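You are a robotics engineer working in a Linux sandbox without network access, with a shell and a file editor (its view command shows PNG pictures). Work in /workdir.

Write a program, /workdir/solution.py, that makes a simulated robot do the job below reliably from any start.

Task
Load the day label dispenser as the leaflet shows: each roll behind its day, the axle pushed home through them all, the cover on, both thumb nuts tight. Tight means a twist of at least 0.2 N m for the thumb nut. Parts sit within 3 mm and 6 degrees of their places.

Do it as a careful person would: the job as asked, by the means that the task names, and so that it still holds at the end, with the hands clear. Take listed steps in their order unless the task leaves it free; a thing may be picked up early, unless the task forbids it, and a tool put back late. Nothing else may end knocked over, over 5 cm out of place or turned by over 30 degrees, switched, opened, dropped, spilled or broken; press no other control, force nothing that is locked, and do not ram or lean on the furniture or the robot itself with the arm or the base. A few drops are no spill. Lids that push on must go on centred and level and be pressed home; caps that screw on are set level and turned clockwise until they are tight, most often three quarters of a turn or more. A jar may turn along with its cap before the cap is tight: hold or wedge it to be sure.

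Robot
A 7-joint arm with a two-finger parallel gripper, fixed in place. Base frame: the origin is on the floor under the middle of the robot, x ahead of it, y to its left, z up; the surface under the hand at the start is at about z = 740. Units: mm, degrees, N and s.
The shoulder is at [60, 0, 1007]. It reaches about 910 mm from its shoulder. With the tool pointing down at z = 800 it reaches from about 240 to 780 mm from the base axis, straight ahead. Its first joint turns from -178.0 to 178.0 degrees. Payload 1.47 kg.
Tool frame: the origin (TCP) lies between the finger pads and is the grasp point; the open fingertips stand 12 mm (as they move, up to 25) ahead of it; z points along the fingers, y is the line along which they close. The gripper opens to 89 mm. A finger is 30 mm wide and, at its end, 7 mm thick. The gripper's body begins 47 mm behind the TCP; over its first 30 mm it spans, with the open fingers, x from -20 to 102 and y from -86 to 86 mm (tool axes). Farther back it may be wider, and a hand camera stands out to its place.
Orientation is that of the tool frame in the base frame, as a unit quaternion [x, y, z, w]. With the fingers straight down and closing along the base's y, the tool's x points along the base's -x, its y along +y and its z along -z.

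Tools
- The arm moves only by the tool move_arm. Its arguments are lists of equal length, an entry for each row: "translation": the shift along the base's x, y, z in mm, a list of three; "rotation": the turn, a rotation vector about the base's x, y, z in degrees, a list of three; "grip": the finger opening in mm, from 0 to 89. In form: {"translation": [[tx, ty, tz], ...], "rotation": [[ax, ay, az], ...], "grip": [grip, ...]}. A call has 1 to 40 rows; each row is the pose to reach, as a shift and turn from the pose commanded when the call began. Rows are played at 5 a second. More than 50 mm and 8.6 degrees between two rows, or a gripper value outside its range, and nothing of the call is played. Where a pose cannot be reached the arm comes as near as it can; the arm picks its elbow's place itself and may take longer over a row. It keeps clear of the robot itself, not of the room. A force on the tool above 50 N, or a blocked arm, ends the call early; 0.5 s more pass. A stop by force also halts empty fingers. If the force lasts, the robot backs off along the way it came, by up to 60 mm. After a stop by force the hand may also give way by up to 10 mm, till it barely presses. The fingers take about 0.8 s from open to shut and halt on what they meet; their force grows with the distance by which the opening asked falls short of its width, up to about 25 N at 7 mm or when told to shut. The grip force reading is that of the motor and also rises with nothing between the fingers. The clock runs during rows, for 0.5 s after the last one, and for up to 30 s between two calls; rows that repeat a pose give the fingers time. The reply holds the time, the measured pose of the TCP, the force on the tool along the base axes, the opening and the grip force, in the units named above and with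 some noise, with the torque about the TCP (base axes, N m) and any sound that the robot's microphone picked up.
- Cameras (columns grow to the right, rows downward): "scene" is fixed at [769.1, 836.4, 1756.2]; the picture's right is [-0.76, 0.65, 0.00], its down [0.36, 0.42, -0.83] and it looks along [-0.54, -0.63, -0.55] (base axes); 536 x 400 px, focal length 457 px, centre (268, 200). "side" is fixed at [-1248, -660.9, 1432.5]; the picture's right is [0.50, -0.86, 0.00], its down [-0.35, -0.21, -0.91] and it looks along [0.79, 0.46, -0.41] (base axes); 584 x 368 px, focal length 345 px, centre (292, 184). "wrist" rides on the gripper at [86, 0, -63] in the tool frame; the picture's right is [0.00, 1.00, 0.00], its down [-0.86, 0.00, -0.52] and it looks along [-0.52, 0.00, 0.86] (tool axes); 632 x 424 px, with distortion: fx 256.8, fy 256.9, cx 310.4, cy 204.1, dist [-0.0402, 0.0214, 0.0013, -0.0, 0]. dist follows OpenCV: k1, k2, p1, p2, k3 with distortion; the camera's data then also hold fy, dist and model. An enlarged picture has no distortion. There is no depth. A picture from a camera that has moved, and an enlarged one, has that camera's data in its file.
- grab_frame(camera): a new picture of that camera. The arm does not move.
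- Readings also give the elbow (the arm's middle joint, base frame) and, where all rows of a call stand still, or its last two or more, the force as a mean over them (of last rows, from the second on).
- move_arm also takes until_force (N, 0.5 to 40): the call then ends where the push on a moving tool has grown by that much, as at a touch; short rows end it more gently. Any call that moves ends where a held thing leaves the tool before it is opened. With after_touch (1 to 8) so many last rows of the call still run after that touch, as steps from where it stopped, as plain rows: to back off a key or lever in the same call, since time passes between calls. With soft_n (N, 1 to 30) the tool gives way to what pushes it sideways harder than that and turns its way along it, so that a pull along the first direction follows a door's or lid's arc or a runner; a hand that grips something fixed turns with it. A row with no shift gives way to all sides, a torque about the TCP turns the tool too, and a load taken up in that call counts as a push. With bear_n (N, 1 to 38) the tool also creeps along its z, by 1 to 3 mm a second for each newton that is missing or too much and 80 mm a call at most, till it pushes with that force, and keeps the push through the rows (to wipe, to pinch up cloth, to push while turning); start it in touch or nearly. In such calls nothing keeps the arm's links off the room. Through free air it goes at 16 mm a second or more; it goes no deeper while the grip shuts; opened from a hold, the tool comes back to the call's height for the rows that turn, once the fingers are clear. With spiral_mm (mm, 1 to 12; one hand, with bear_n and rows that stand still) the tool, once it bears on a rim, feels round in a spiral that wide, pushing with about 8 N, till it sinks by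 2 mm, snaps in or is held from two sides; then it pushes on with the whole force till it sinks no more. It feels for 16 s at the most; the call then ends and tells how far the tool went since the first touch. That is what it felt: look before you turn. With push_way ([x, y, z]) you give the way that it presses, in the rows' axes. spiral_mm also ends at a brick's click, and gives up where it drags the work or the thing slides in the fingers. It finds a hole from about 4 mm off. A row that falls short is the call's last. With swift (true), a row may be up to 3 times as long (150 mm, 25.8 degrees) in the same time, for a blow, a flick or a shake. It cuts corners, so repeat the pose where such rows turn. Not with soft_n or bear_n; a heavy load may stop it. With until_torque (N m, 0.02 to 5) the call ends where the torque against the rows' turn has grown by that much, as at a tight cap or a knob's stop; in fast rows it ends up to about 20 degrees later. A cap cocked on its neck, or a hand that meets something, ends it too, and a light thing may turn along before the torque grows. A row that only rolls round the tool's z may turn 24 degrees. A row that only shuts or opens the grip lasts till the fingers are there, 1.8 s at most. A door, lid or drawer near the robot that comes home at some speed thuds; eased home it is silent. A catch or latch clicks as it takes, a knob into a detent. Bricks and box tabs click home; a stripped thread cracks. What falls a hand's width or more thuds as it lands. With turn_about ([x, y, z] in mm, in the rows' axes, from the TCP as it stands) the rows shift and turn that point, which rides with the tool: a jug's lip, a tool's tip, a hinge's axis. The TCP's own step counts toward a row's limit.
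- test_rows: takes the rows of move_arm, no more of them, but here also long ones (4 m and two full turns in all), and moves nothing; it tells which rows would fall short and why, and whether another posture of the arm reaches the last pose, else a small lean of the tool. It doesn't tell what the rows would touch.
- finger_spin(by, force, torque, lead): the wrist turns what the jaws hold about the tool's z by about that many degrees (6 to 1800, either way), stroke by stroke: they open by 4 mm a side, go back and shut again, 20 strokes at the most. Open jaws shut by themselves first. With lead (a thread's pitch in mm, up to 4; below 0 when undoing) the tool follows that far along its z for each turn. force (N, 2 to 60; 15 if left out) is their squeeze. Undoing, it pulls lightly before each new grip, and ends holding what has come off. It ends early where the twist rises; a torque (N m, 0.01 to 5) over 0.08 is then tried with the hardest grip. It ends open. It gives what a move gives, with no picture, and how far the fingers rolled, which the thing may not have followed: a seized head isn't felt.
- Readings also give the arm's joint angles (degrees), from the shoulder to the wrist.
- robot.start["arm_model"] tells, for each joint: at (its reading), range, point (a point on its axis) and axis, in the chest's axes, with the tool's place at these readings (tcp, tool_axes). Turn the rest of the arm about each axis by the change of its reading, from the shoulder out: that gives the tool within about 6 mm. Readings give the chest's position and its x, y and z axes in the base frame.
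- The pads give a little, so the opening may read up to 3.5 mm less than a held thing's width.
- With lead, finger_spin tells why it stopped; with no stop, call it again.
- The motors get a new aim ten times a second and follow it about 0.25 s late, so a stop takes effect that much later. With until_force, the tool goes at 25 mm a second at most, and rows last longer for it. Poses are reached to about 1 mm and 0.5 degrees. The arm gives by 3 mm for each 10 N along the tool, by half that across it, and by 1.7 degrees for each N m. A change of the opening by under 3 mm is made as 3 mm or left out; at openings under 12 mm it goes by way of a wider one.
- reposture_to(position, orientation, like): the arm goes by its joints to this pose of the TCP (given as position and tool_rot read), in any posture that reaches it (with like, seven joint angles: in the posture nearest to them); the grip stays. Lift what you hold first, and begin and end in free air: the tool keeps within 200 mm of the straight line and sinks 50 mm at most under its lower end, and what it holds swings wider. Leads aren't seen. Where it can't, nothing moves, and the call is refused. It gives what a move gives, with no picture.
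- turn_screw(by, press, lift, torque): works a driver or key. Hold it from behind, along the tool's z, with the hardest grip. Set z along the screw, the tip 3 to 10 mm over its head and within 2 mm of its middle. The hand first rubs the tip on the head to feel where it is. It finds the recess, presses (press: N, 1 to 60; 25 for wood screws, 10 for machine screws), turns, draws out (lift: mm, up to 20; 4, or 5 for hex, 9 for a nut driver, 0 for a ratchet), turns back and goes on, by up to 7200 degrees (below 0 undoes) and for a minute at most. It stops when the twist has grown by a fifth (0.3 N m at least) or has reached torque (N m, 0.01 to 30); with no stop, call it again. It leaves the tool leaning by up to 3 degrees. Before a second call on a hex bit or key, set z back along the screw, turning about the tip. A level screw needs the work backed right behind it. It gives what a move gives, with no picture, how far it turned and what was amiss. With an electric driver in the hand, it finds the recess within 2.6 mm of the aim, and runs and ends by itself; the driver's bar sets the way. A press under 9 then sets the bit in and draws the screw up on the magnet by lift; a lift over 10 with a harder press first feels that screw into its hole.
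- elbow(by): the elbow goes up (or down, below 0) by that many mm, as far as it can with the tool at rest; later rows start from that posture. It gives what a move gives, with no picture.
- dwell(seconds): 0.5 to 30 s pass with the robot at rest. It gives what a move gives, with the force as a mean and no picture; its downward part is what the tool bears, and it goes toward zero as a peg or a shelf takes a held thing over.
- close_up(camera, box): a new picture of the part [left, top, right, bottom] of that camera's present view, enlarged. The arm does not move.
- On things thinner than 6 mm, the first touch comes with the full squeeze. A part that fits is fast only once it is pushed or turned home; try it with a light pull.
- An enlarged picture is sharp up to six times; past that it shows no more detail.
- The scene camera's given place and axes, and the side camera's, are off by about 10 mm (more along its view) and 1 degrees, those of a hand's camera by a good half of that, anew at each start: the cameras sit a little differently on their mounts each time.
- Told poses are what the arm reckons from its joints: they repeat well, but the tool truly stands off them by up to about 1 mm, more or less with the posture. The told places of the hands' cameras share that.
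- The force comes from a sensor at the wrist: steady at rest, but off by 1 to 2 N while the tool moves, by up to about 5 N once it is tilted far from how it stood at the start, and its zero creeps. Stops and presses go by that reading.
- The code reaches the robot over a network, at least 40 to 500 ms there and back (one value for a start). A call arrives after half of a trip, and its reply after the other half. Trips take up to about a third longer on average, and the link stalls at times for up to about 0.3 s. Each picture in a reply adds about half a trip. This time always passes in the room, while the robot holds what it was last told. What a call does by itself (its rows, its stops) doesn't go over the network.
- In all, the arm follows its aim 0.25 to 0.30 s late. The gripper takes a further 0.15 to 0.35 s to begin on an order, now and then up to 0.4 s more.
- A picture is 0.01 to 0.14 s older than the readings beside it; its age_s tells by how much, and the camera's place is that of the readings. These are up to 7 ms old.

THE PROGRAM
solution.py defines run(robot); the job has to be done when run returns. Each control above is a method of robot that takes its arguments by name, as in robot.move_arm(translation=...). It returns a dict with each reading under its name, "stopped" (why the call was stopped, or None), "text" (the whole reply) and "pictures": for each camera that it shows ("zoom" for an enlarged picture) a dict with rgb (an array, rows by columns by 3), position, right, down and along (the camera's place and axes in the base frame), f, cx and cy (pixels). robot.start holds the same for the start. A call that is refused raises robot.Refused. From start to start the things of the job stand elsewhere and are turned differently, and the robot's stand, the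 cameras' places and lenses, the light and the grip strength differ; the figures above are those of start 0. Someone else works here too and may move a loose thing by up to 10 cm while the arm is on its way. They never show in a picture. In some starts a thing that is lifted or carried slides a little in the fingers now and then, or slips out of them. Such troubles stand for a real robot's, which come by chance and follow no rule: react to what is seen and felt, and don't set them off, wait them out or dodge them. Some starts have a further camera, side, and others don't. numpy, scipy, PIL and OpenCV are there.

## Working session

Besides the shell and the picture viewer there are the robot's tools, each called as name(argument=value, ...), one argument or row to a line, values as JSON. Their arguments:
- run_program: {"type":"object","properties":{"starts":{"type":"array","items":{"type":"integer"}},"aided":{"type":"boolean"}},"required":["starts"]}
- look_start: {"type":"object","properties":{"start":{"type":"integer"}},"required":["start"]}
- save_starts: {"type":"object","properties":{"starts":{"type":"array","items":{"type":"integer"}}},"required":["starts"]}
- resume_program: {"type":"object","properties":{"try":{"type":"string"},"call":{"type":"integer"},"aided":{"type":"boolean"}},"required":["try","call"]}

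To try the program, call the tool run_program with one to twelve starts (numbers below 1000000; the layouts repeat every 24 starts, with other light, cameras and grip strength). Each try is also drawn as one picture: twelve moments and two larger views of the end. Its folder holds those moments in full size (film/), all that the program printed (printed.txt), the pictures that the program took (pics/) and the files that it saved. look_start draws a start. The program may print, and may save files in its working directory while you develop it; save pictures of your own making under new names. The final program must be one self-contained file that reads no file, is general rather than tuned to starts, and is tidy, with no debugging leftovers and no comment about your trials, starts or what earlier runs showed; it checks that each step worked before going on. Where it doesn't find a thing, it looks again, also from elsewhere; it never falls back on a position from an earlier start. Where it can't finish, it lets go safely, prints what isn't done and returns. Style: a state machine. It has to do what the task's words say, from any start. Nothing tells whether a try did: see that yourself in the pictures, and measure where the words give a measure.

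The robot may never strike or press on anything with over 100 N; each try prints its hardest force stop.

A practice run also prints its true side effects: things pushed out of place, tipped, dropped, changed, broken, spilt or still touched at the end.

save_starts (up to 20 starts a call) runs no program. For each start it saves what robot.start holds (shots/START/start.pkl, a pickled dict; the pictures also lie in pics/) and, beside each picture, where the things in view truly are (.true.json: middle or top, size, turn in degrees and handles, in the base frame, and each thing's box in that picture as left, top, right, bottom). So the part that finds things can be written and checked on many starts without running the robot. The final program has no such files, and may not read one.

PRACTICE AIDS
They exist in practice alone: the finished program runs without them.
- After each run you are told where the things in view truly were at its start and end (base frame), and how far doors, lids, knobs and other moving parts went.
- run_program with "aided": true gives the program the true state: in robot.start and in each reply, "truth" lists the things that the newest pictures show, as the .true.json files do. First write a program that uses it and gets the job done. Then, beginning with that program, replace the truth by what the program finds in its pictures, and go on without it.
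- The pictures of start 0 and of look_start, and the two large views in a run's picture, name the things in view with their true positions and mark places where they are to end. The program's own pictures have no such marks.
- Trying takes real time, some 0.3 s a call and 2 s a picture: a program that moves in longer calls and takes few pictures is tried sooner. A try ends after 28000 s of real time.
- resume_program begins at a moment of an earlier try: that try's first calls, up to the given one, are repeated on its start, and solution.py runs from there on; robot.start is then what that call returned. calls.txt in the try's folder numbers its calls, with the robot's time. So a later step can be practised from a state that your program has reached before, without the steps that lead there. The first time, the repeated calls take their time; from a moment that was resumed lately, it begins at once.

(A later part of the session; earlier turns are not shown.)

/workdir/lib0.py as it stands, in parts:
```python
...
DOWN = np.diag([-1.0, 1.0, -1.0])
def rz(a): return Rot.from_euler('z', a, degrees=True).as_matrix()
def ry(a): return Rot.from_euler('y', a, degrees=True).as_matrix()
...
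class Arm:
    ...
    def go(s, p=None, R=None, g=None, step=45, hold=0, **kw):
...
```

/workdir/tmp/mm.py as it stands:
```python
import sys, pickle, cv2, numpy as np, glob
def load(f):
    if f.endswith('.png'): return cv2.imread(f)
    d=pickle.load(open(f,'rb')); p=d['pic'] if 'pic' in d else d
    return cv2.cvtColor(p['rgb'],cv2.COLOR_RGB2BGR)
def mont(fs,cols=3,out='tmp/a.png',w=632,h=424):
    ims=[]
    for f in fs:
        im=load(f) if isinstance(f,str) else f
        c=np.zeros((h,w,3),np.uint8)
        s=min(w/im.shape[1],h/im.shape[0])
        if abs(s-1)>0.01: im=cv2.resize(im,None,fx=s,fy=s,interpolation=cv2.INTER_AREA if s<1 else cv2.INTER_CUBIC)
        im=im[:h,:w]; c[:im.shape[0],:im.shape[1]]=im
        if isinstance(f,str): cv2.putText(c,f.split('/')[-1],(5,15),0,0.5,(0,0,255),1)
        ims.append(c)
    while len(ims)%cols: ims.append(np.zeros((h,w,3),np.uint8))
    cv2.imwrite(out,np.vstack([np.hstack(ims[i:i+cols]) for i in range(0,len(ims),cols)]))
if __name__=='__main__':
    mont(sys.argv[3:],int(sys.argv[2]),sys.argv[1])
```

```bash
cd /workdir; cat > tmp/meas.py <<'E'
import pickle, cv2, numpy as np
np.set_printoptions(precision=2,suppress=True,linewidth=200)
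cams=pickle.load(open('runs/004_start10/cams.pk','rb'))
def img(n): return cv2.cvtColor(pickle.load(open(cams[n]['file'],'rb'))['pic']['rgb'],cv2.COLOR_RGB2BGR)
def proj(n,P):
    c=cams[n]; q=(np.asarray(P,float)-c['c'])@c['R']
    return q[...,:2]/q[...,2:]*c['F']+c['pp']-0.5
def tri(obs):
    A=np.zeros((3,3));b=np.zeros(3)
    for n,x,y in obs:
        c=cams[n]; r=c['R']@np.r_[(np.array([x,y])+0.5-c['pp'])/c['F'],1]; r/=np.linalg.norm(r)
        M=np.eye(3)-np.outer(r,r); A+=M; b+=M@c['c']
    P=np.linalg.solve(A,b)
    return P,[np.round(np.linalg.norm(proj(n,P)-[x,y]),1) for n,x,y in obs]
def ortho(n,o,ex,ey,w,h,s):
    X,Y=np.meshgrid(np.arange(int(w*s))/s,np.arange(int(h*s))/s)
    P=np.array(o,float)+X[...,None]*np.array(ex,float)+Y[...,None]*np.array(ey,float)
    q=proj(n,P).astype(np.float32)
    return cv2.remap(img(n),q[...,0],q[...,1],cv2.INTER_CUBIC)
if __name__=='__main__':
    def o(n,col,row,x,y): return (n,x-632*col,y-424*row)
    T={
     'screwS':[o('v01_s',0,0,511,66),o('v02_s',1,0,1169,147),o('v10_s',2,0,1384,187)],
     'screwM':[o('v04_m',1,1,1142,609),o('v12_m',0,2,92,996),o('v13_m',1,2,780,901)],
     'studS':[o('v01_s',0,0,372,318),o('v10_s',2,0,1512,348),o('v11_s',0,1,241,672)],
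     'studM':[o('v04_m',1,1,1013,769),o('v05_m',2,1,1650,670),o('v13_m',1,2,898,1186)],
     'holeS_out':[o('v01_s',0,0,348,170),o('v02_s',1,0,1006,211)],
     'wallS_top_out_front':[o('v01_s',0,0,490,175),o('v02_s',1,0,1144,327),o('v11_s',0,1,127,689)],
     'wallS_top_out_back':[o('v01_s',0,0,234,299),o('v02_s',1,0,880,326),o('v11_s',0,1,373,690)],
     'wallS_top_in_front':[o('v01_s',0,0,509,227),o('v10_s',2,0,1394,277),o('v11_s',0,1,125,633)],
     'wallS_bot_out_front':[o('v01_s',0,0,444,76),o('v02_s',1,0,1114,132)],
     'wallM_top_out_front':[o('v12_m',0,2,114,1175),o('v13_m',1,2,805,1048),o('v04_m',1,1,1127,742)],
     'wallM_top_in_front':[o('v13_m',1,2,783,1081),o('v04_m',1,1,1132,698)],
     'wallM_top_in_back':[o('v13_m',1,2,978,1193),o('v04_m',1,1,886,697)],
     'coverholeS':[o('v01_s',0,0,72,286),o('v10_s',2,0,1855,181),o('v11_s',0,1,586,639)],
     'coverholeM':[o('v04_m',1,1,674,601),o('v05_m',2,1,1309,635),o('v13_m',1,2,1137,1133)],
     'SUN corner':[o('v01_s',0,0,552,85),o('v10_s',2,0,1352,157),o('v11_s',0,1,94,604)],
     'MON corner':[o('v04_m',1,1,1176,579),o('v05_m',2,1,1803,604),o('v13_m',1,2,738,913)],
    }
    for k,v in T.items(): print(k,*tri(v))
E
python3 tmp/meas.py
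```

```text
screwS [ 559.51 -141.47  760.05] [np.float64(0.3), np.float64(0.3), np.float64(0.3)]
screwM [559.78  92.15 760.26] [np.float64(1.6), np.float64(1.4), np.float64(0.8)]
studS [ 605.39 -141.48  835.63] [np.float64(0.8), np.float64(0.4), np.float64(0.8)]
studM [605.28  92.14 835.52] [np.float64(0.3), np.float64(0.6), np.float64(0.8)]
holeS_out [ 605.32 -148.24  786.04] [np.float64(0.4), np.float64(0.4)]
wallS_top_out_front [ 575.42 -148.15  817.34] [np.float64(4.9), np.float64(1.8), np.float64(2.7)]
wallS_top_out_back [ 634.89 -148.12  817.52] [np.float64(1.2), np.float64(0.9), np.float64(0.7)]
wallS_top_in_front [ 575.84 -134.92  817.34] [np.float64(0.6), np.float64(0.3), np.float64(0.3)]
wallS_bot_out_front [ 575.71 -147.96  760.36] [np.float64(0.3), np.float64(0.3)]
wallM_top_out_front [574.94  98.22 817.33] [np.float64(3.2), np.float64(5.6), np.float64(2.9)]
wallM_top_in_front [575.51  85.97 816.66] [np.float64(0.1), np.float64(0.1)]
wallM_top_in_back [635.05  85.52 817.28] [np.float64(0.5), np.float64(0.5)]
coverholeS [ 707.11 -141.6   755.93] [np.float64(0.6), np.float64(0.7), np.float64(0.2)]
coverholeM [707.29  92.23 755.56] [np.float64(1.4), np.float64(1.4), np.float64(0.2)]
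SUN corner [ 551.7  -131.11  760.07] [np.float64(1.9), np.float64(1.5), np.float64(0.2)]
MON corner [551.97  81.73 760.77] [np.float64(1.8), np.float64(0.7), np.float64(2.7)]
```

```bash
cd /workdir; cat > tmp/o1.py <<'E'
from meas import *
def grid(im,s,x0,y0,step=10,sx=1,sy=1):
    im=im.copy(); h,w=im.shape[:2]
    for k in range(0,int(w/s),step):
        for j in range(0,int(h/s),step):
            cv2.circle(im,(int(k*s),int(j*s)),1,(255,0,255),-1)
        cv2.putText(im,str(int(x0+sx*k)),(int(k*s)-8,12),0,0.38,(0,0,255),1)
    for j in range(0,int(h/s),step): cv2.putText(im,str(int(y0+sy*j)),(0,int(j*s)+4),0,0.38,(0,0,255),1)
    return im
O=np.array([605.3,-24.7,740]);U=np.array([0,1,0.]);V=np.array([-1,0,0.]);Z=np.array([0,0,1.])
def top(n,z,u0=140,w=280,v0=-50,h=130,s=6.5):
    return grid(ortho(n,O+u0*U+v0*V+z*Z,-U,V,w,h,s),s,u0,v0,10,-1,1)
if __name__=='__main__':
    cv2.imwrite('tmp/a.png',np.vstack([top('v07_c',20.3,h=120),top('v00_c',20.3,h=120)]))
E
PYTHONPATH=tmp python3 tmp/o1.py
```

```text
Traceback (most recent call last):
  File "/workdir/tmp/o1.py", line 1, in <module>
    from meas import *
  File "/workdir/tmp/meas.py", line 1, in <module>
    import pickle, cv2, numpy as np
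ModuleNotFoundError: No module named 'cv2'
```

View /workdir/tmp/a.png

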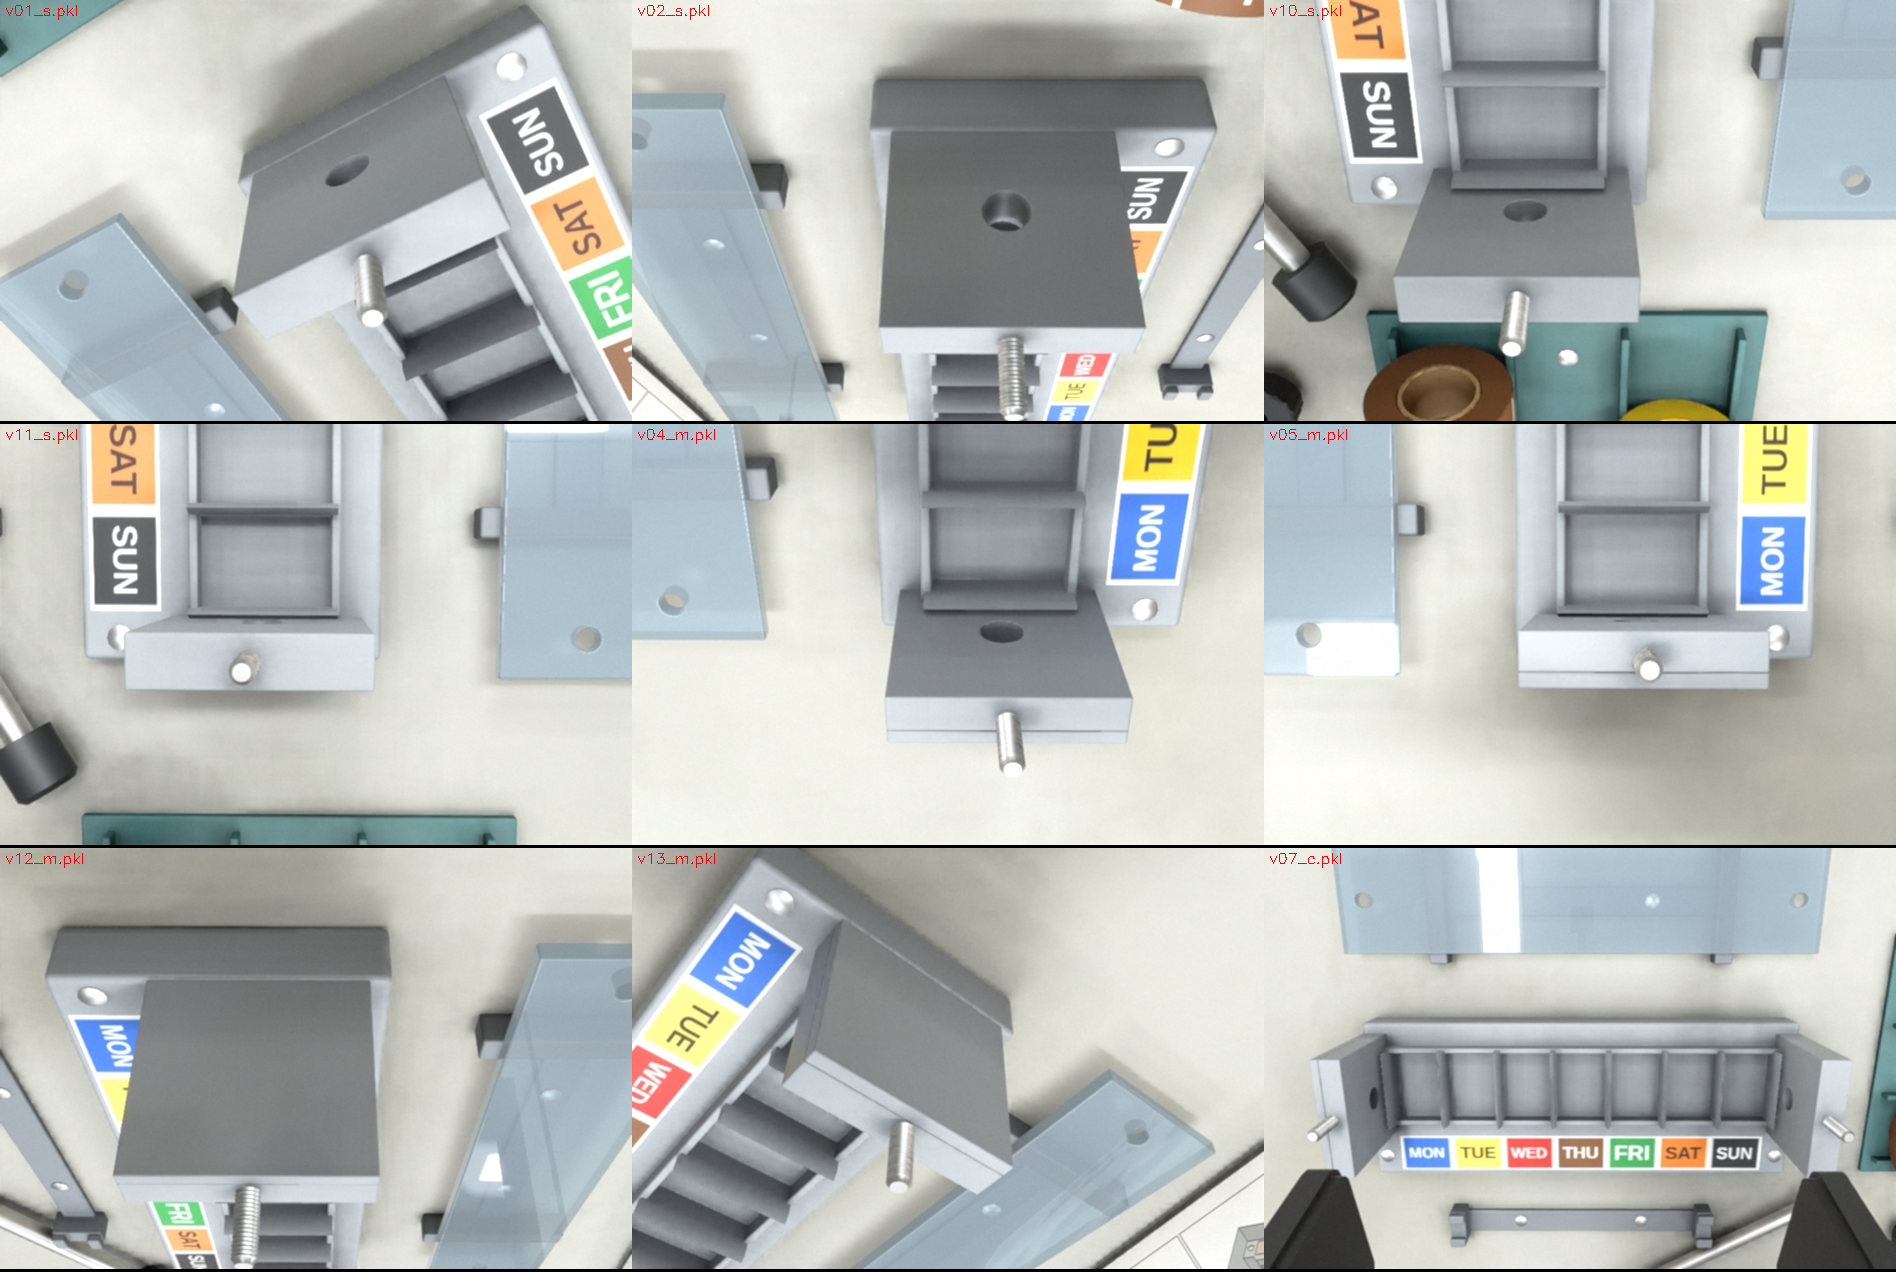

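```bash
cd /workdir; python3 tmp/o1.py
```

```text
(no output)
```

View /workdir/tmp/a.png

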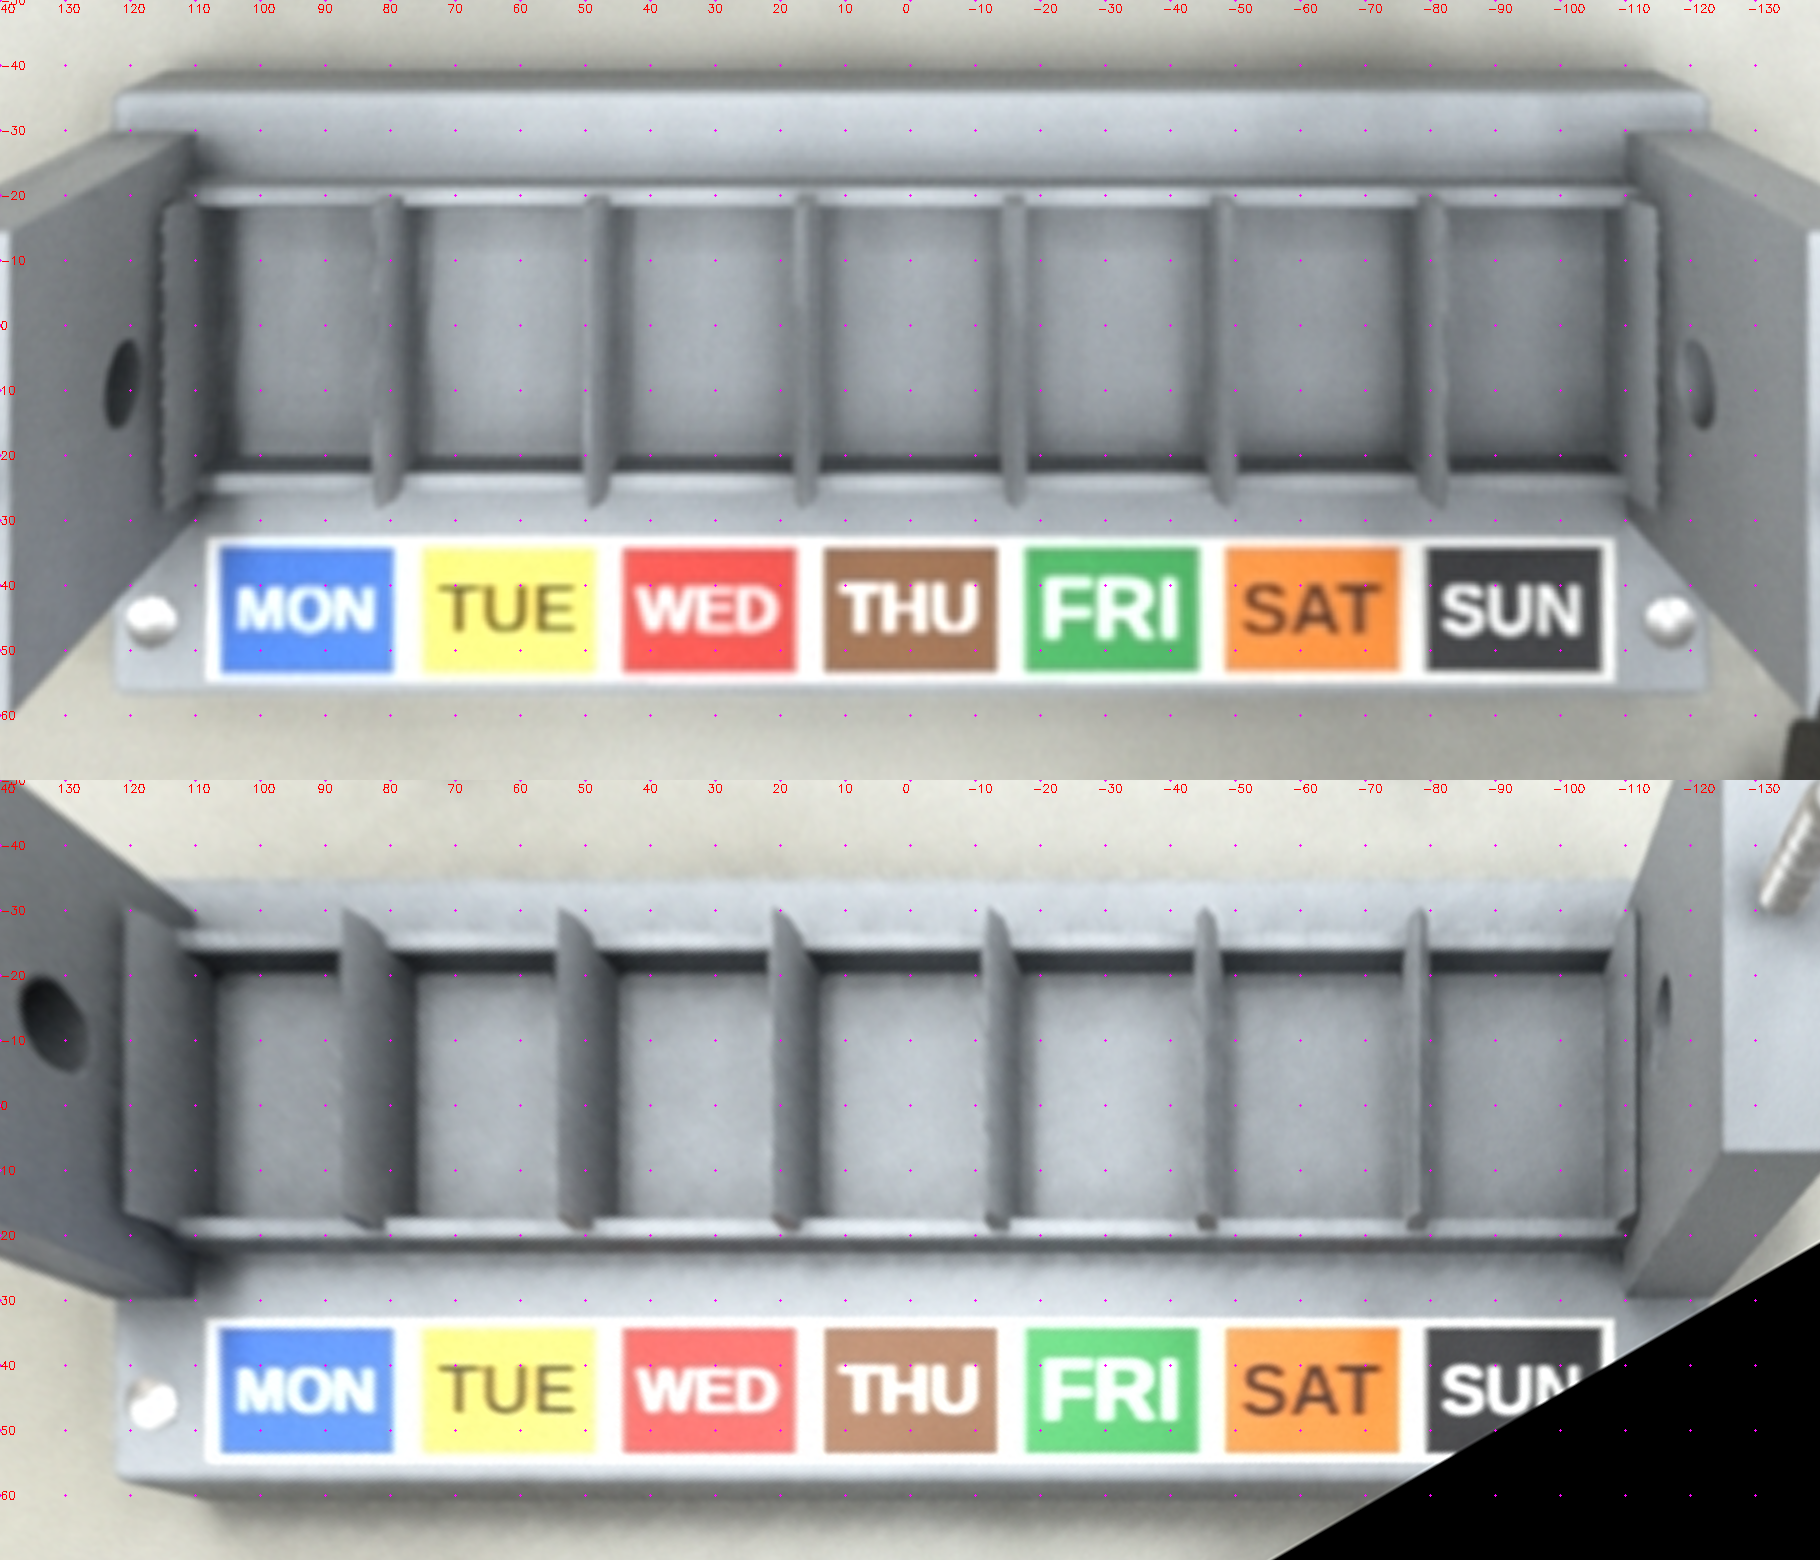

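```bash
cd /workdir; cat > tmp/o2.py <<'E'
from o1 import *
def side(n,u,v0=-40,w=100,z0=100,h=100,s=6.3):
    return grid(ortho(n,O+u*U+v0*V+z0*Z,V,-Z,w,h,s),s,v0,z0,10,1,-1)
a=np.hstack([side('v02_s',-123.3),side('v03_m',110),side('v03_c',15.5)])
b=np.hstack([side('v02_m',110),side('v12_s',-110),side('v04_m',77.5)])
cv2.imwrite('tmp/a.png',np.vstack([a,b]))
E
python3 tmp/o2.py
```

```text
(no output)
```

View /workdir/tmp/a.png

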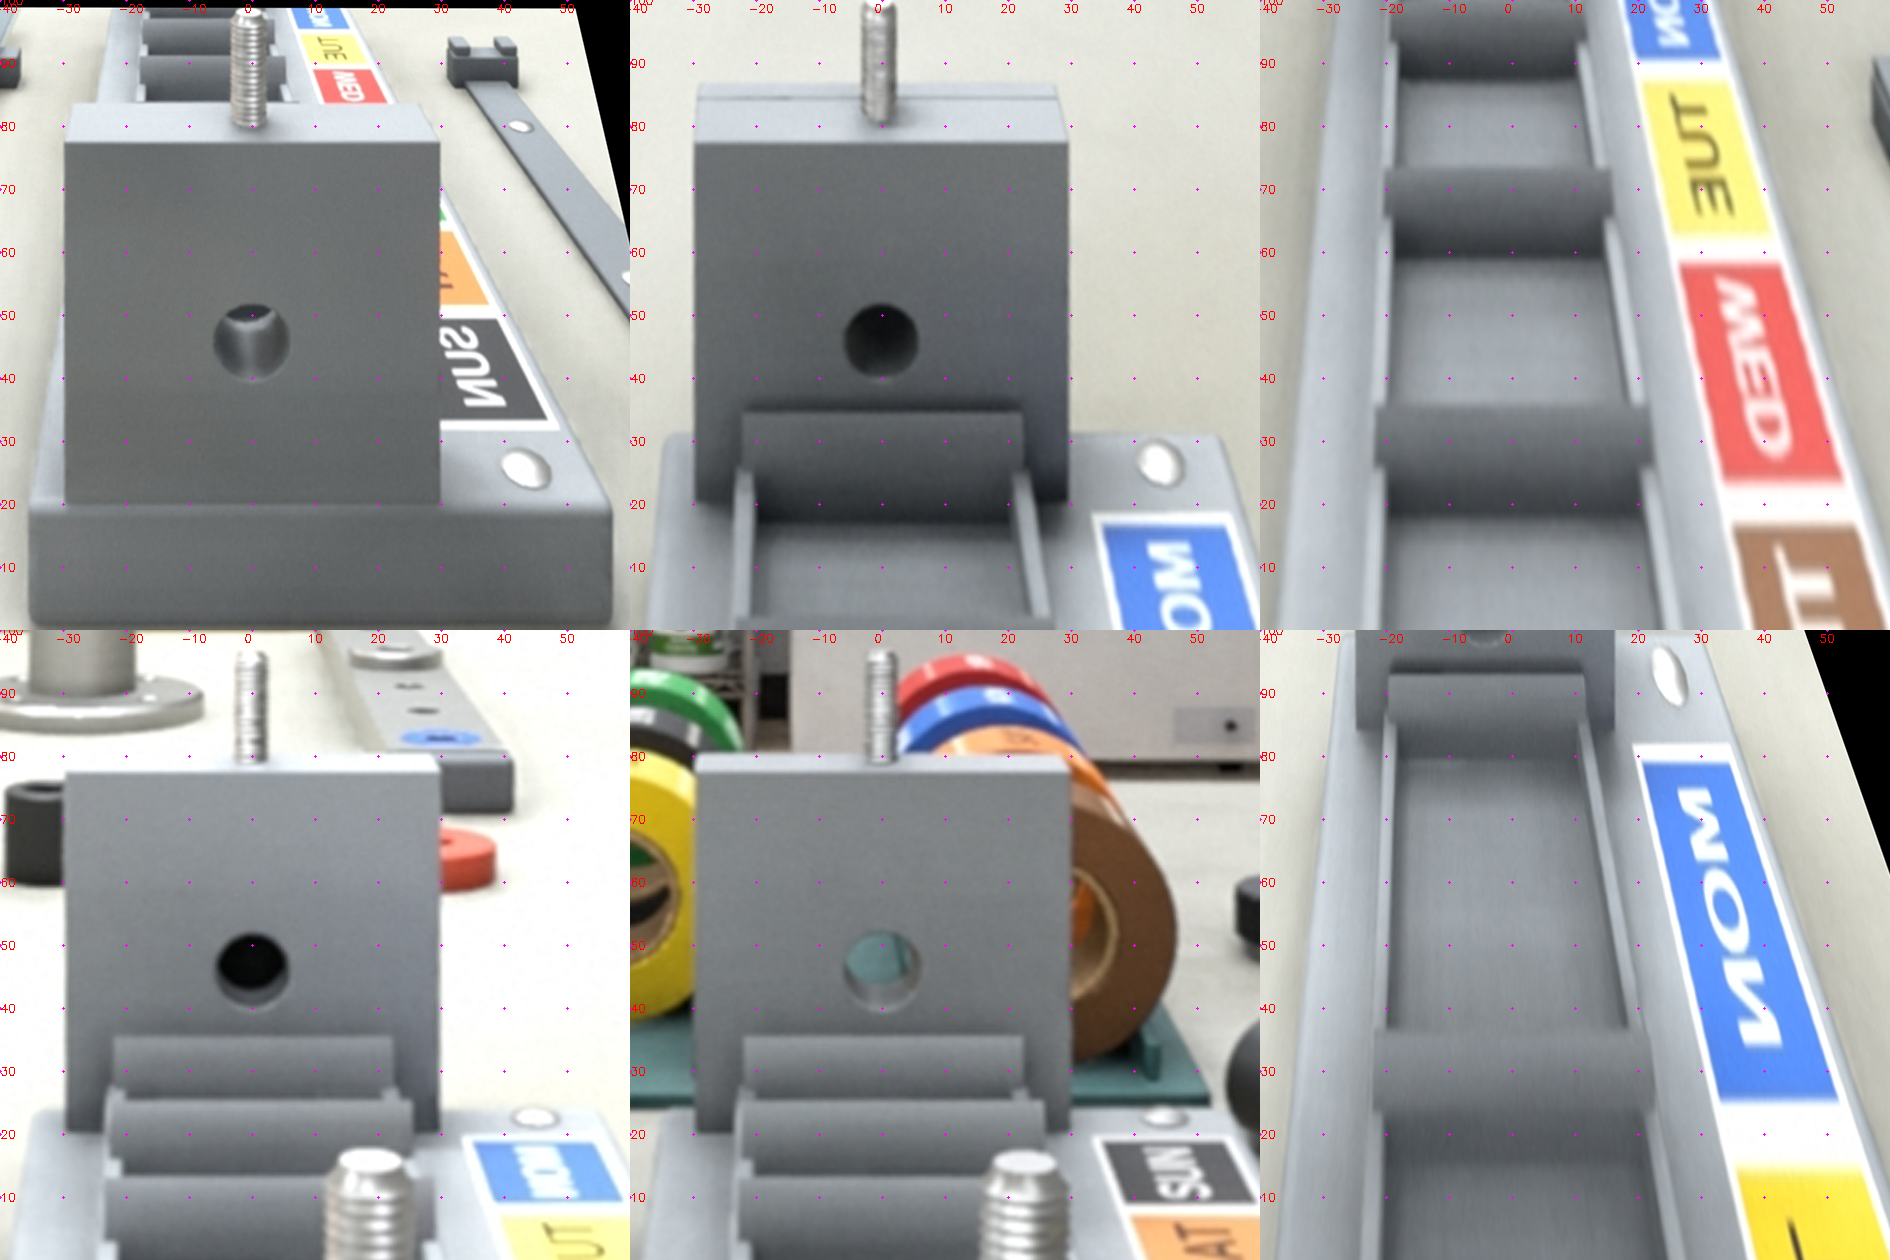

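```bash
cd /workdir; grep -ho '{"name": "day label leaflet"[^}]*}' shots/*/pics/*.true.json | sort -u | head; python3 - <<'E'
import pickle
d=pickle.load(open('runs/004_start10/v07_f.pkl','rb'))
print([t for t in d['truth'] if 'leaf' in t['name'] or 'axle' in t['name']])
E
cat > body.py <<'E'
def run(robot):
    a = Arm(robot)
    sc = robot.start['pictures']['scene']
    print(sc['position'])
    def scene(name, pt, k=6):
        d = np.array(pt) - sc['position']
        x = sc['cx'] + sc['f'] * (d @ sc['right']) / (d @ sc['along']); y = sc['cy'] + sc['f'] * (d @ sc['down']) / (d @ sc['along'])
        H, W = sc['rgb'].shape[:2]; w, h = W / k, H / k
        l = np.clip(x - w / 2, 0, W - w); t = np.clip(y - h / 2, 0, H - h)
        r = robot.close_up(camera='scene', box=[int(l), int(t), int(l + w), int(t + h)])
        pickle.dump(dict(pic=r['pictures']['zoom'], pose=(a.last['position'], a.last['tool_rot'])), open(name + '.pkl', 'wb'))
    P = np.array([480, 0, 1050.])
    d = P - sc['position']; d /= np.linalg.norm(d)
    az = np.degrees(np.arctan2(d[1], d[0])); el = np.degrees(np.arcsin(-d[2]))
    print(az, el)
    # tool x along the line of sight
    R = rz(az) @ ry(el) @ rz(180) @ DOWN
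    a.go(P, rz(60) @ DOWN)
    a.go(P, rz(150) @ DOWN)
    a.go(P, R)
    for g in (89, 60, 27, 0):
        a.go(g=g, hold=6)
        scene(f'g{g}', P - R[:, 2] * 40, 5)
    R2 = R @ rz(90)
    a.go(P, R2)
    scene('gside', P - R[:, 2] * 50, 4)
    a.go([560, 0, 900], rz(180) @ DOWN, g=60, hold=2)
    T = np.array([560, 0, 900.])
    for i in range(4):
        e = T - a.last['position']
        r = robot.move_arm(translation=[e.tolist()] * 2, rotation=[[0, 0, 0]] * 2, grip=[60] * 2); a.last = r
        print(r['position'], r['tool_rot'], r['t'])
    for i in range(6):
        r = robot.move_arm(translation=[[0.2, 0.2, 0.2]] * 2, rotation=[[0, 0, 0]] * 2, grip=[60] * 2); a.last = r
        print(r['position'], r['tool_rot'], r['t'])
    for i in range(3):
        r = robot.dwell(seconds=0.5); print(r['position'], r['tool_rot'], r['t'])
    print(r['text'])
    r = robot.close_up(camera='wrist', box=[0, 0, 632, 424]); print(r['text'], {k: (v if k != 'rgb' else v.shape) for k, v in r['pictures']['zoom'].items()})
    r = robot.close_up(camera='wrist', box=[0, 100, 632, 260]); print(r['text'], {k: (v if k != 'rgb' else v.shape) for k, v in r['pictures']['zoom'].items()})
    r = robot.close_up(camera='wrist', box=[260, 0, 360, 300]); print(r['text'], {k: (v if k != 'rgb' else v.shape) for k, v in r['pictures']['zoom'].items()})
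    r = robot.close_up(camera='wrist', box=[260.5, 100.2, 360, 200]); print(r['text'], {k: (v if k != 'rgb' else v.shape) for k, v in r['pictures']['zoom'].items()})
    r = robot.test_rows(translation=[[100, 0, 0]], rotation=[[0, 0, 0]], grip=[60]); print(r)
    r = robot.test_rows(translation=[[100, 0, 0], [300, 0, 0]], rotation=[[0, 0, 0]] * 2, grip=[60] * 2); print(r)
E
cat lib0.py body.py > solution.py
```

```text
{"name": "day label leaflet", "centre": [484.0, -761.0, 873.0], "size": [420.0, 193.0, 265.0], "yaw": -137.0, "tilt": 0, "foot_top_z": [740.0, 1005.0], "box": [-37, 153, 270, 437]}
{"name": "day label leaflet", "centre": [484.0, -761.0, 873.0], "size": [420.0, 193.0, 265.0], "yaw": -137.0, "tilt": 0, "foot_top_z": [740.0, 1005.0], "box": [0, 113, 130, 242]}
{"name": "day label leaflet", "centre": [484.0, -761.0, 873.0], "size": [420.0, 193.0, 265.0], "yaw": -137.0, "tilt": 0, "foot_top_z": [740.0, 1005.0], "box": [421, 69, 536, 188]}
{"name": "day label leaflet", "centre": [583.0, -687.0, 873.0], "size": [420.0, 193.0, 265.0], "yaw": -134.0, "tilt": 0, "foot_top_z": [740.0, 1005.0], "box": [-37, 99, 257, 437]}
{"name": "day label leaflet", "centre": [583.0, -687.0, 873.0], "size": [420.0, 193.0, 265.0], "yaw": -134.0, "tilt": 0, "foot_top_z": [740.0, 1005.0], "box": [373, 26, 477, 134]}
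{"name": "day label leaflet", "centre": [583.0, -687.0, 873.0], "size": [420.0, 193.0, 265.0], "yaw": -134.0, "tilt": 0, "foot_top_z": [740.0, 1005.0], "box": [477, 151, 584, 248]}
{"name": "day label leaflet", "centre": [610.0, -149.0, 873.0], "size": [420.0, 193.0, 265.0], "yaw": 179.0, "tilt": 0, "foot_top_z": [740.0, 1005.0], "box": [0, 117, 107, 245]}
{"name": "day label leaflet", "centre": [610.0, -149.0, 873.0], "size": [420.0, 193.0, 265.0], "yaw": 179.0, "tilt": 0, "foot_top_z": [740.0, 1005.0], "box": [14, 143, 135, 221]}
{"name": "day label leaflet", "centre": [610.0, -149.0, 873.0], "size": [420.0, 193.0, 265.0], "yaw": 179.0, "tilt": 0, "foot_top_z": [740.0, 1005.0], "box": [269, 93, 395, 424]}
{"name": "day label leaflet", "centre": [650.0, -181.0, 873.0], "size": [420.0, 193.0, 265.0], "yaw": -174.0, "tilt": 0, "foot_top_z": [740.0, 1005.0], "box": [384, 39, 503, 150]}
[{'name': 'axle rod', 'centre': [466.0, -81.0, 748.0], 'size': [262.0, 22.0, 22.0], 'yaw': -59.0, 'tilt': 1, 'foot_top_z': [734.0, 762.0]}, {'name': 'day label leaflet', 'centre': [874.0, -30.0, 873.0], 'size': [420.0, 193.0, 265.0], 'yaw': -84.0, 'tilt': 0, 'foot_top_z': [740.0, 1005.0]}]
```

run_program(
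  starts=[10],
  aided=true,
)

```text
start 10: the program ran to its end; ended at 44 s after 33 calls; force stops 0; side effects: none; picture: runs/005_start10/film.png
truly, at the start (base frame, mm): blue label roll middle [570.0, -343.0, 770.0], turned 0.0 degrees; yellow label roll middle [656.0, -259.0, 770.0], turned 0.0 degrees; red label roll middle [570.0, -399.0, 770.0], turned 0.0 degrees; brown label roll middle [570.0, -231.0, 770.0], turned 0.0 degrees; green label roll middle [656.0, -371.0, 770.0], turned 0.0 degrees; orange label roll middle [570.0, -287.0, 770.0], turned 0.0 degrees; black label roll middle [656.0, -315.0, 770.0], turned 0.0 degrees; axle rod middle [466.0, -81.0, 748.0], turned -59.0 degrees; clear cover middle [707.0, -25.0, 755.0], turned -90.0 degrees; thumb nut middle [496.0, -246.0, 748.0], turned -110.0 degrees; thumb nut middle [502.0, -316.0, 748.0], turned -64.0 degrees
truly, at the end (base frame, mm): blue label roll middle [570.0, -343.0, 770.0], turned 0.0 degrees; yellow label roll middle [656.0, -259.0, 770.0], turned 0.0 degrees; red label roll middle [570.0, -399.0, 770.0], turned 0.0 degrees; brown label roll middle [570.0, -231.0, 770.0], turned 0.0 degrees; green label roll middle [656.0, -371.0, 770.0], turned 0.0 degrees; orange label roll middle [570.0, -287.0, 770.0], turned 0.0 degrees; black label roll middle [656.0, -315.0, 770.0], turned 0.0 degrees; axle rod middle [466.0, -81.0, 748.0], turned -59.0 degrees; clear cover middle [707.0, -25.0, 755.0], turned -90.0 degrees; thumb nut middle [496.0, -246.0, 748.0], turned -110.0 degrees; thumb nut middle [502.0, -316.0, 748.0], turned -64.0 degrees; day label leaflet middle [874.0, -30.0, 873.0], turned -84.0 degrees; bearing ring middle [550.0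, 340.0, 745.0], turned -90.0 degrees; spacer sleeve middle [650.0, 340.0, 752.0], turned -90.0 degrees; spindle nut middle [750.0, 340.0, 749.0], turned -90.0 degrees
{}}
{'stopped': None, 'text': 'would fall short: row 2 (row 2: the arm is stretched; short by 92.0 mm and 0.0 degrees; no clear posture reaches the last pose from here)', 'would fall short': 'row 2 (row 2: the arm is stretched; short by 92.0 mm and 0.0 degrees; no clear posture reaches the last pose from here)', 'truth': [{'name': 'blue label roll', 'centre': [570.0, -343.0, 770.0], 'size': [52.0, 52.0, 25.0], 'yaw': 0.0, 'tilt': 90, 'foot_top_z': [742.0, 798.0]}, {'name': 'yellow label roll', 'centre': [656.0, -259.0, 770.0], 'size': [52.0, 52.0, 25.0], 'yaw': 0.0, 'tilt': 90, 'foot_top_z': [742.0, 798.0]}, {'name': 'red label roll', 'centre': [570.0, -399.0, 770.0], 'size': [52.0, 52.0, 25.0], 'yaw': 0.0, 'tilt': 90, 'foot_top_z': [742.0, 798.0]}, {'name': 'brown label roll', 'centre': [570.0, -231.0, 770.0], 'size': [52.0, 52.0, 25.0], 'yaw': 0.0, 'tilt': 90, 'foot_top_z': [742.0, 798.0]}, {'name': 'green label roll', 'centre': [656.0, -371.0, 770.0], 'size': [52.0, 52.0, 25.0], 'yaw': 0.0, 'tilt': 90, 'foot_top_z': [742.0, 798.0]}, {'name': 'orange label roll', 'centre': [570.0, -287.0, 770.0], 'size': [52.0, 52.0, 25.0], 'yaw': 0.0, 'tilt': 90, 'foot_top_z': [742.0, 798.0]}, {'name': 'black label roll', 'centre': [656.0, -315.0, 770.0], 'size': [52.0, 52.0, 25.0], 'yaw': 0.0, 'tilt': 90, 'foot_top_z': [742.0, 798.0]}, {'name': 'axle rod', 'centre': [466.0, -81.0, 748.0], 'size': [262.0, 22.0, 22.0], 'yaw': -59.0, 'tilt': 1, 'foot_top_z': [734.0, 762.0]}, {'name': 'clear cover', 'centre': [707.0, -25.0, 755.0], 'size': [260.0, 56.0, 6.0], 'yaw': -90.0, 'tilt': 0, 'foot_top_z': [752.0, 758.0]}, {'name':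 'thumb nut', 'centre': [496.0, -246.0, 748.0], 'size': [27.0, 27.0, 16.0], 'yaw': -110.0, 'tilt': 0, 'foot_top_z': [740.0, 756.0]}, {'name': 'thumb nut', 'centre': [502.0, -316.0, 748.0], 'size': [27.0, 27.0, 16.0], 'yaw': -64.0, 'tilt': 0, 'foot_top_z': [740.0, 756.0]}, {'name': 'day label leaflet', 'centre': [874.0, -30.0, 873.0], 'size': [420.0, 193.0, 265.0], 'yaw': -84.0, 'tilt': 0, 'foot_top_z': [740.0, 1005.0]}, {'name': 'bearing ring', 'centre': [550.0, 340.0, 745.0], 'size': [36.0, 36.0, 10.0], 'yaw': -90.0, 'tilt': 0, 'foot_top_z': [740.0, 750.0]}, {'name': 'spacer sleeve', 'centre': [650.0, 340.0, 752.0], 'size': [24.0, 24.0, 24.0], 'yaw': -90.0, 'tilt': 0, 'foot_top_z': [740.0, 764.0]}, {'name': 'spindle nut', 'centre': [750.0, 340.0, 749.0], 'size': [32.0, 32.0, 18.0], 'yaw': -90.0, 'tilt': 0, 'foot_top_z': [740.0, 758.0]}], 'pictures': {}}
```

```bash
cd /workdir; d=$(ls -d runs/* | tail -1); cut -c1-420 $d/printed.txt; python3 tmp/mm.py tmp/a.png 3 $d/g{89,60,27,0,side}.pkl
```

```text
[ -400.7 -1059.4  1856.1]
50.262588057152236 30.332776624961248
GO [ 480.    0. 1050.] -> t: 2.3 | position: [479.6, 0.2, 1050.3] | tool_rot: [-0.501, 0.866, 0.001, 0.0] | force: [0.0, -0.2, 0.3] | moment: [0.04, 0.01, 0.0] | grip_width: 88.9 | grip_force: 0.1 | joint angles: [-12.1, -11.8, 10.8, 115.6, 2.4, 76.1, 117.8] | elbow: [53.1, 12.2, 1303.9] | joints allow a turn about the tool's z of: [60.0, -300.0] | chest position: [0.1, -0.1, 1006.9] | chest axes: [[1.0, 0.0, 0.0], [
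GO [ 480.    0. 1050.] -> t: 5.5 | position: [480.0, 0.1, 1049.9] | tool_rot: [0.966, -0.259, -0.001, 0.0] | force: [0.1, 0.1, 0.2] | moment: [-0.02, 0.03, 0.0] | grip_width: 88.9 | grip_force: 0.1 | joint angles: [-4.1, -11.4, 3.7, 115.4, 0.8, 76.1, 29.3] | elbow: [54.2, 4.1, 1305.2] | joints allow a turn about the tool's z of: [150.0, -210.0] | chest position: [0.1, -0.1, 1006.9] | chest axes: [[1.0, 0.0, 0.0], [0.
GO [ 480.    0. 1050.] -> t: 8.4 | position: [480.4, -0.2, 1050.1] | tool_rot: [0.874, 0.409, -0.237, 0.111] | force: [-0.1, -1.0, -0.3] | moment: [0.08, 0.0, -0.03] | grip_width: 88.9 | grip_force: 0.0 | joint angles: [2.9, 7.2, 9.1, 95.3, -19.7, 101.7, -37.9] | elbow: [148.1, 13.0, 1291.0] | joints allow a turn about the tool's z of: [210.0, -140.0] | chest position: [0.1, -0.1, 1006.9] | chest axes: [[1.0, 0.0, 0.
GO [ 480.    0. 1050.] -> t: 10.6 | position: [480.1, 0.1, 1050.2] | tool_rot: [0.874, 0.41, -0.237, 0.112] | force: [-0.1, -0.3, -0.4] | mean force: [-0.25, -0.29, -0.44] | moment: [0.02, 0.0, -0.01] | grip_width: 88.9 | grip_force: 0.0 | joint angles: [2.9, 7.2, 9.2, 95.3, -19.8, 101.7, -37.8] | elbow: [147.1, 13.0, 1291.0] | joints allow a turn about the tool's z of: [210.0, -140.0] | chest position: [0.1, -0.1, 1
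GO [ 480.    0. 1050.] -> t: 13.7 | position: [480.1, 0.1, 1050.2] | tool_rot: [0.874, 0.41, -0.237, 0.112] | force: [-0.1, -0.1, -0.4] | mean force: [-0.23, -0.25, -0.46] | moment: [-0.01, 0.0, 0.0] | grip_width: 60.0 | grip_force: 0.1 | joint angles: [2.9, 7.2, 9.2, 95.3, -19.8, 101.7, -37.8] | elbow: [147.1, 13.0, 1291.0] | joints allow a turn about the tool's z of: [210.0, -140.0] | chest position: [0.1, -0.1, 10
GO [ 480.    0. 1050.] -> t: 16.8 | position: [480.1, 0.1, 1050.2] | tool_rot: [0.874, 0.41, -0.237, 0.112] | force: [-0.2, -0.3, -0.4] | mean force: [-0.2, -0.22, -0.48] | moment: [0.02, 0.0, -0.01] | grip_width: 27.0 | grip_force: 0.1 | joint angles: [2.9, 7.2, 9.2, 95.3, -19.8, 101.7, -37.8] | elbow: [147.1, 13.0, 1291.0] | joints allow a turn about the tool's z of: [210.0, -140.0] | chest position: [0.1, -0.1, 10
GO [ 480.    0. 1050.] -> t: 19.7 | position: [480.1, 0.1, 1050.2] | tool_rot: [0.874, 0.41, -0.237, 0.112] | force: [-0.3, -0.2, -0.5] | mean force: [-0.23, -0.23, -0.47] | moment: [0.0, -0.01, 0.0] | grip_width: 0.0 | grip_force: 22.6 | joint angles: [2.9, 7.2, 9.2, 95.3, -19.8, 101.7, -37.8] | elbow: [147.1, 13.0, 1291.0] | joints allow a turn about the tool's z of: [210.0, -140.0] | chest position: [0.1, -0.1, 10
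GO [ 480.    0. 1050.] -> t: 23.3 | position: [479.5, 0.5, 1050.0] | tool_rot: [0.907, -0.328, -0.09, 0.247] | force: [-0.3, -0.2, -0.4] | moment: [0.01, -0.02, 0.0] | grip_width: 0.0 | grip_force: 22.8 | joint angles: [7.1, 7.1, 4.8, 95.4, -19.3, 101.7, 51.9] | elbow: [147.0, 15.0, 1291.1] | joints allow a turn about the tool's z of: [120.0, -230.0] | chest position: [0.1, -0.1, 1006.9] | chest axes: [[1.0, 0.0, 0.0
GO [560.   0. 900.] -> t: 26.2 | position: [560.0, -0.1, 900.3] | tool_rot: [1.0, -0.001, 0.0, 0.0] | force: [0.4, 0.0, -0.1] | mean force: [0.6, 0.2, -0.27] | moment: [-0.01, 0.06, 0.0] | grip_width: 60.0 | grip_force: 0.0 | joint angles: [-2.6, 9.8, 2.7, 116.4, -0.6, 53.8, 0.5] | elbow: [161.9, -2.1, 1287.0] | joints allow a turn about the tool's z of: [180.0, -180.0] | chest position: [0.1, -0.1, 1006.9] | chest a
[560.0, -0.0, 900.3] [1.0, -0.001, 0.0, 0.0] 27.3
[559.7, 0.0, 899.2] [1.0, -0.001, 0.0, 0.0] 28.5
[559.8, 0.2, 900.3] [1.0, -0.001, 0.0, 0.0] 29.6
[560.8, -0.1, 900.3] [1.0, -0.001, 0.0, 0.0] 30.8
[560.7, -0.1, 900.4] [1.0, -0.001, 0.0, 0.0] 31.9
[561.3, 0.5, 900.4] [1.0, -0.001, 0.0, 0.0] 33.1
[561.3, 0.5, 900.4] [1.0, -0.001, 0.0, 0.0] 34.2
[561.3, 0.5, 900.4] [1.0, -0.001, 0.0, 0.0] 35.4
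[561.4, 1.5, 901.4] [1.0, -0.001, 0.0, 0.001] 36.5
[561.3, 1.4, 901.3] [1.0, -0.001, 0.0, 0.0] 37.7
[561.3, 1.4, 901.3] [1.0, -0.001, 0.0, 0.0] 39.1
[561.3, 1.4, 901.3] [1.0, -0.001, 0.0, 0.0] 40.4
[561.3, 1.4, 901.3] [1.0, -0.001, 0.0, 0.0] 41.6
t: 41.6
position: [561.3, 1.4, 901.3]
tool_rot: [1.0, -0.001, 0.0, 0.0]
force: [0.2, 0.2, -0.1]
mean force: [0.15, 0.02, -0.16]
moment: [-0.02, 0.03, 0.0]
grip_width: 60.0
grip_force: 0.1
joint angles: [-2.4, 10.0, 2.8, 115.9, -0.7, 54.1, 0.7]
elbow: [162.9, -2.2, 1285.9]
chest position: [0.1, -0.1, 1006.9]
chest axes: [[1.0, 0.0, 0.0], [0.0, 1.0, 0.0], [0.0, 0.0, 1.0]]
0.98 times; it has an f, cx and cy of its own {'position': array([648.2,   2. , 964.9]), 'right': array([-1.e-03, -1.e+00,  6.e-04]), 'down': array([-0.8558,  0.0012,  0.5172]), 'along': array([-5.172e-01,  1.000e-04, -8.558e-01]), 'f': 250.9, 'cx': 310.8, 'cy': 203.3, 'age_s': 0.04, 'rgb': (421, 632, 3)}
0.99 times; it has an f, cx and cy of its own {'position': array([648.2,   2. , 964.9]), 'right': array([-1.e-03, -1.e+00,  6.e-04]), 'down': array([-0.8558,  0.0012,  0.5172]), 'along': array([-5.172e-01,  1.000e-04, -8.558e-01]), 'f': 254.1, 'cx': 310.7, 'cy': 221.4, 'age_s': 0.032, 'rgb': (421, 632, 3)}
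1.38 times; it has an f, cx and cy of its own {'position': array([648.2,   1.9, 964.9]), 'right': array([-1.1e-03, -1.0e+00,  6.0e-04]), 'down': array([-0.8558,  0.0012,  0.5171]), 'along': array([-5.171e-01,  1.000e-04, -8.558e-01]), 'f': 355.1, 'cx': 316.5, 'cy': 288.0, 'age_s': 0.038, 'rgb': (421, 632, 3)}
4.18 times; it has an f, cx and cy of its own {'position': array([648.2,   2. , 964.9]), 'right': array([-1.e-03, -1.e+00,  6.e-04]), 'down': array([-0.8558,  0.0012,  0.5172]), 'along': array([-5.172e-01,  1.000e-04, -8.558e-01]), 'f': 1074.6, 'cx': 316.5, 'cy': 438.3, 'age_s': 0.03, 'rgb': (421, 632, 3)}
{'stopped': None, 'text': 'every row is in reach', 'every row is in reach': '', 'truth': [{'name': 'blue label roll', 'centre': [570.0, -343.0, 770.0], 'size': [52.0, 52.0, 25.0], 'yaw': 0.0, 'tilt': 90, 'foot_top_z': [742.0, 798.0]}, {'name': 'yellow label roll', 'centre': [656.0, -259.0, 770.0], 'size': [52.0, 52.0, 25.0], 'yaw': 0.0, 'tilt': 90, 'foot_top_z': [742.0, 798.0]}, {'name': 'red label roll', 'centre': [
{'stopped': None, 'text': 'would fall short: row 2 (row 2: the arm is stretched; short by 92.0 mm and 0.0 degrees; no clear posture reaches the last pose from here)', 'would fall short': 'row 2 (row 2: the arm is stretched; short by 92.0 mm and 0.0 degrees; no clear posture reaches the last pose from here)', 'truth': [{'name': 'blue label roll', 'centre': [570.0, -343.0, 770.0], 'size': [52.0, 52.0, 25.0], 'yaw': 0.0
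```

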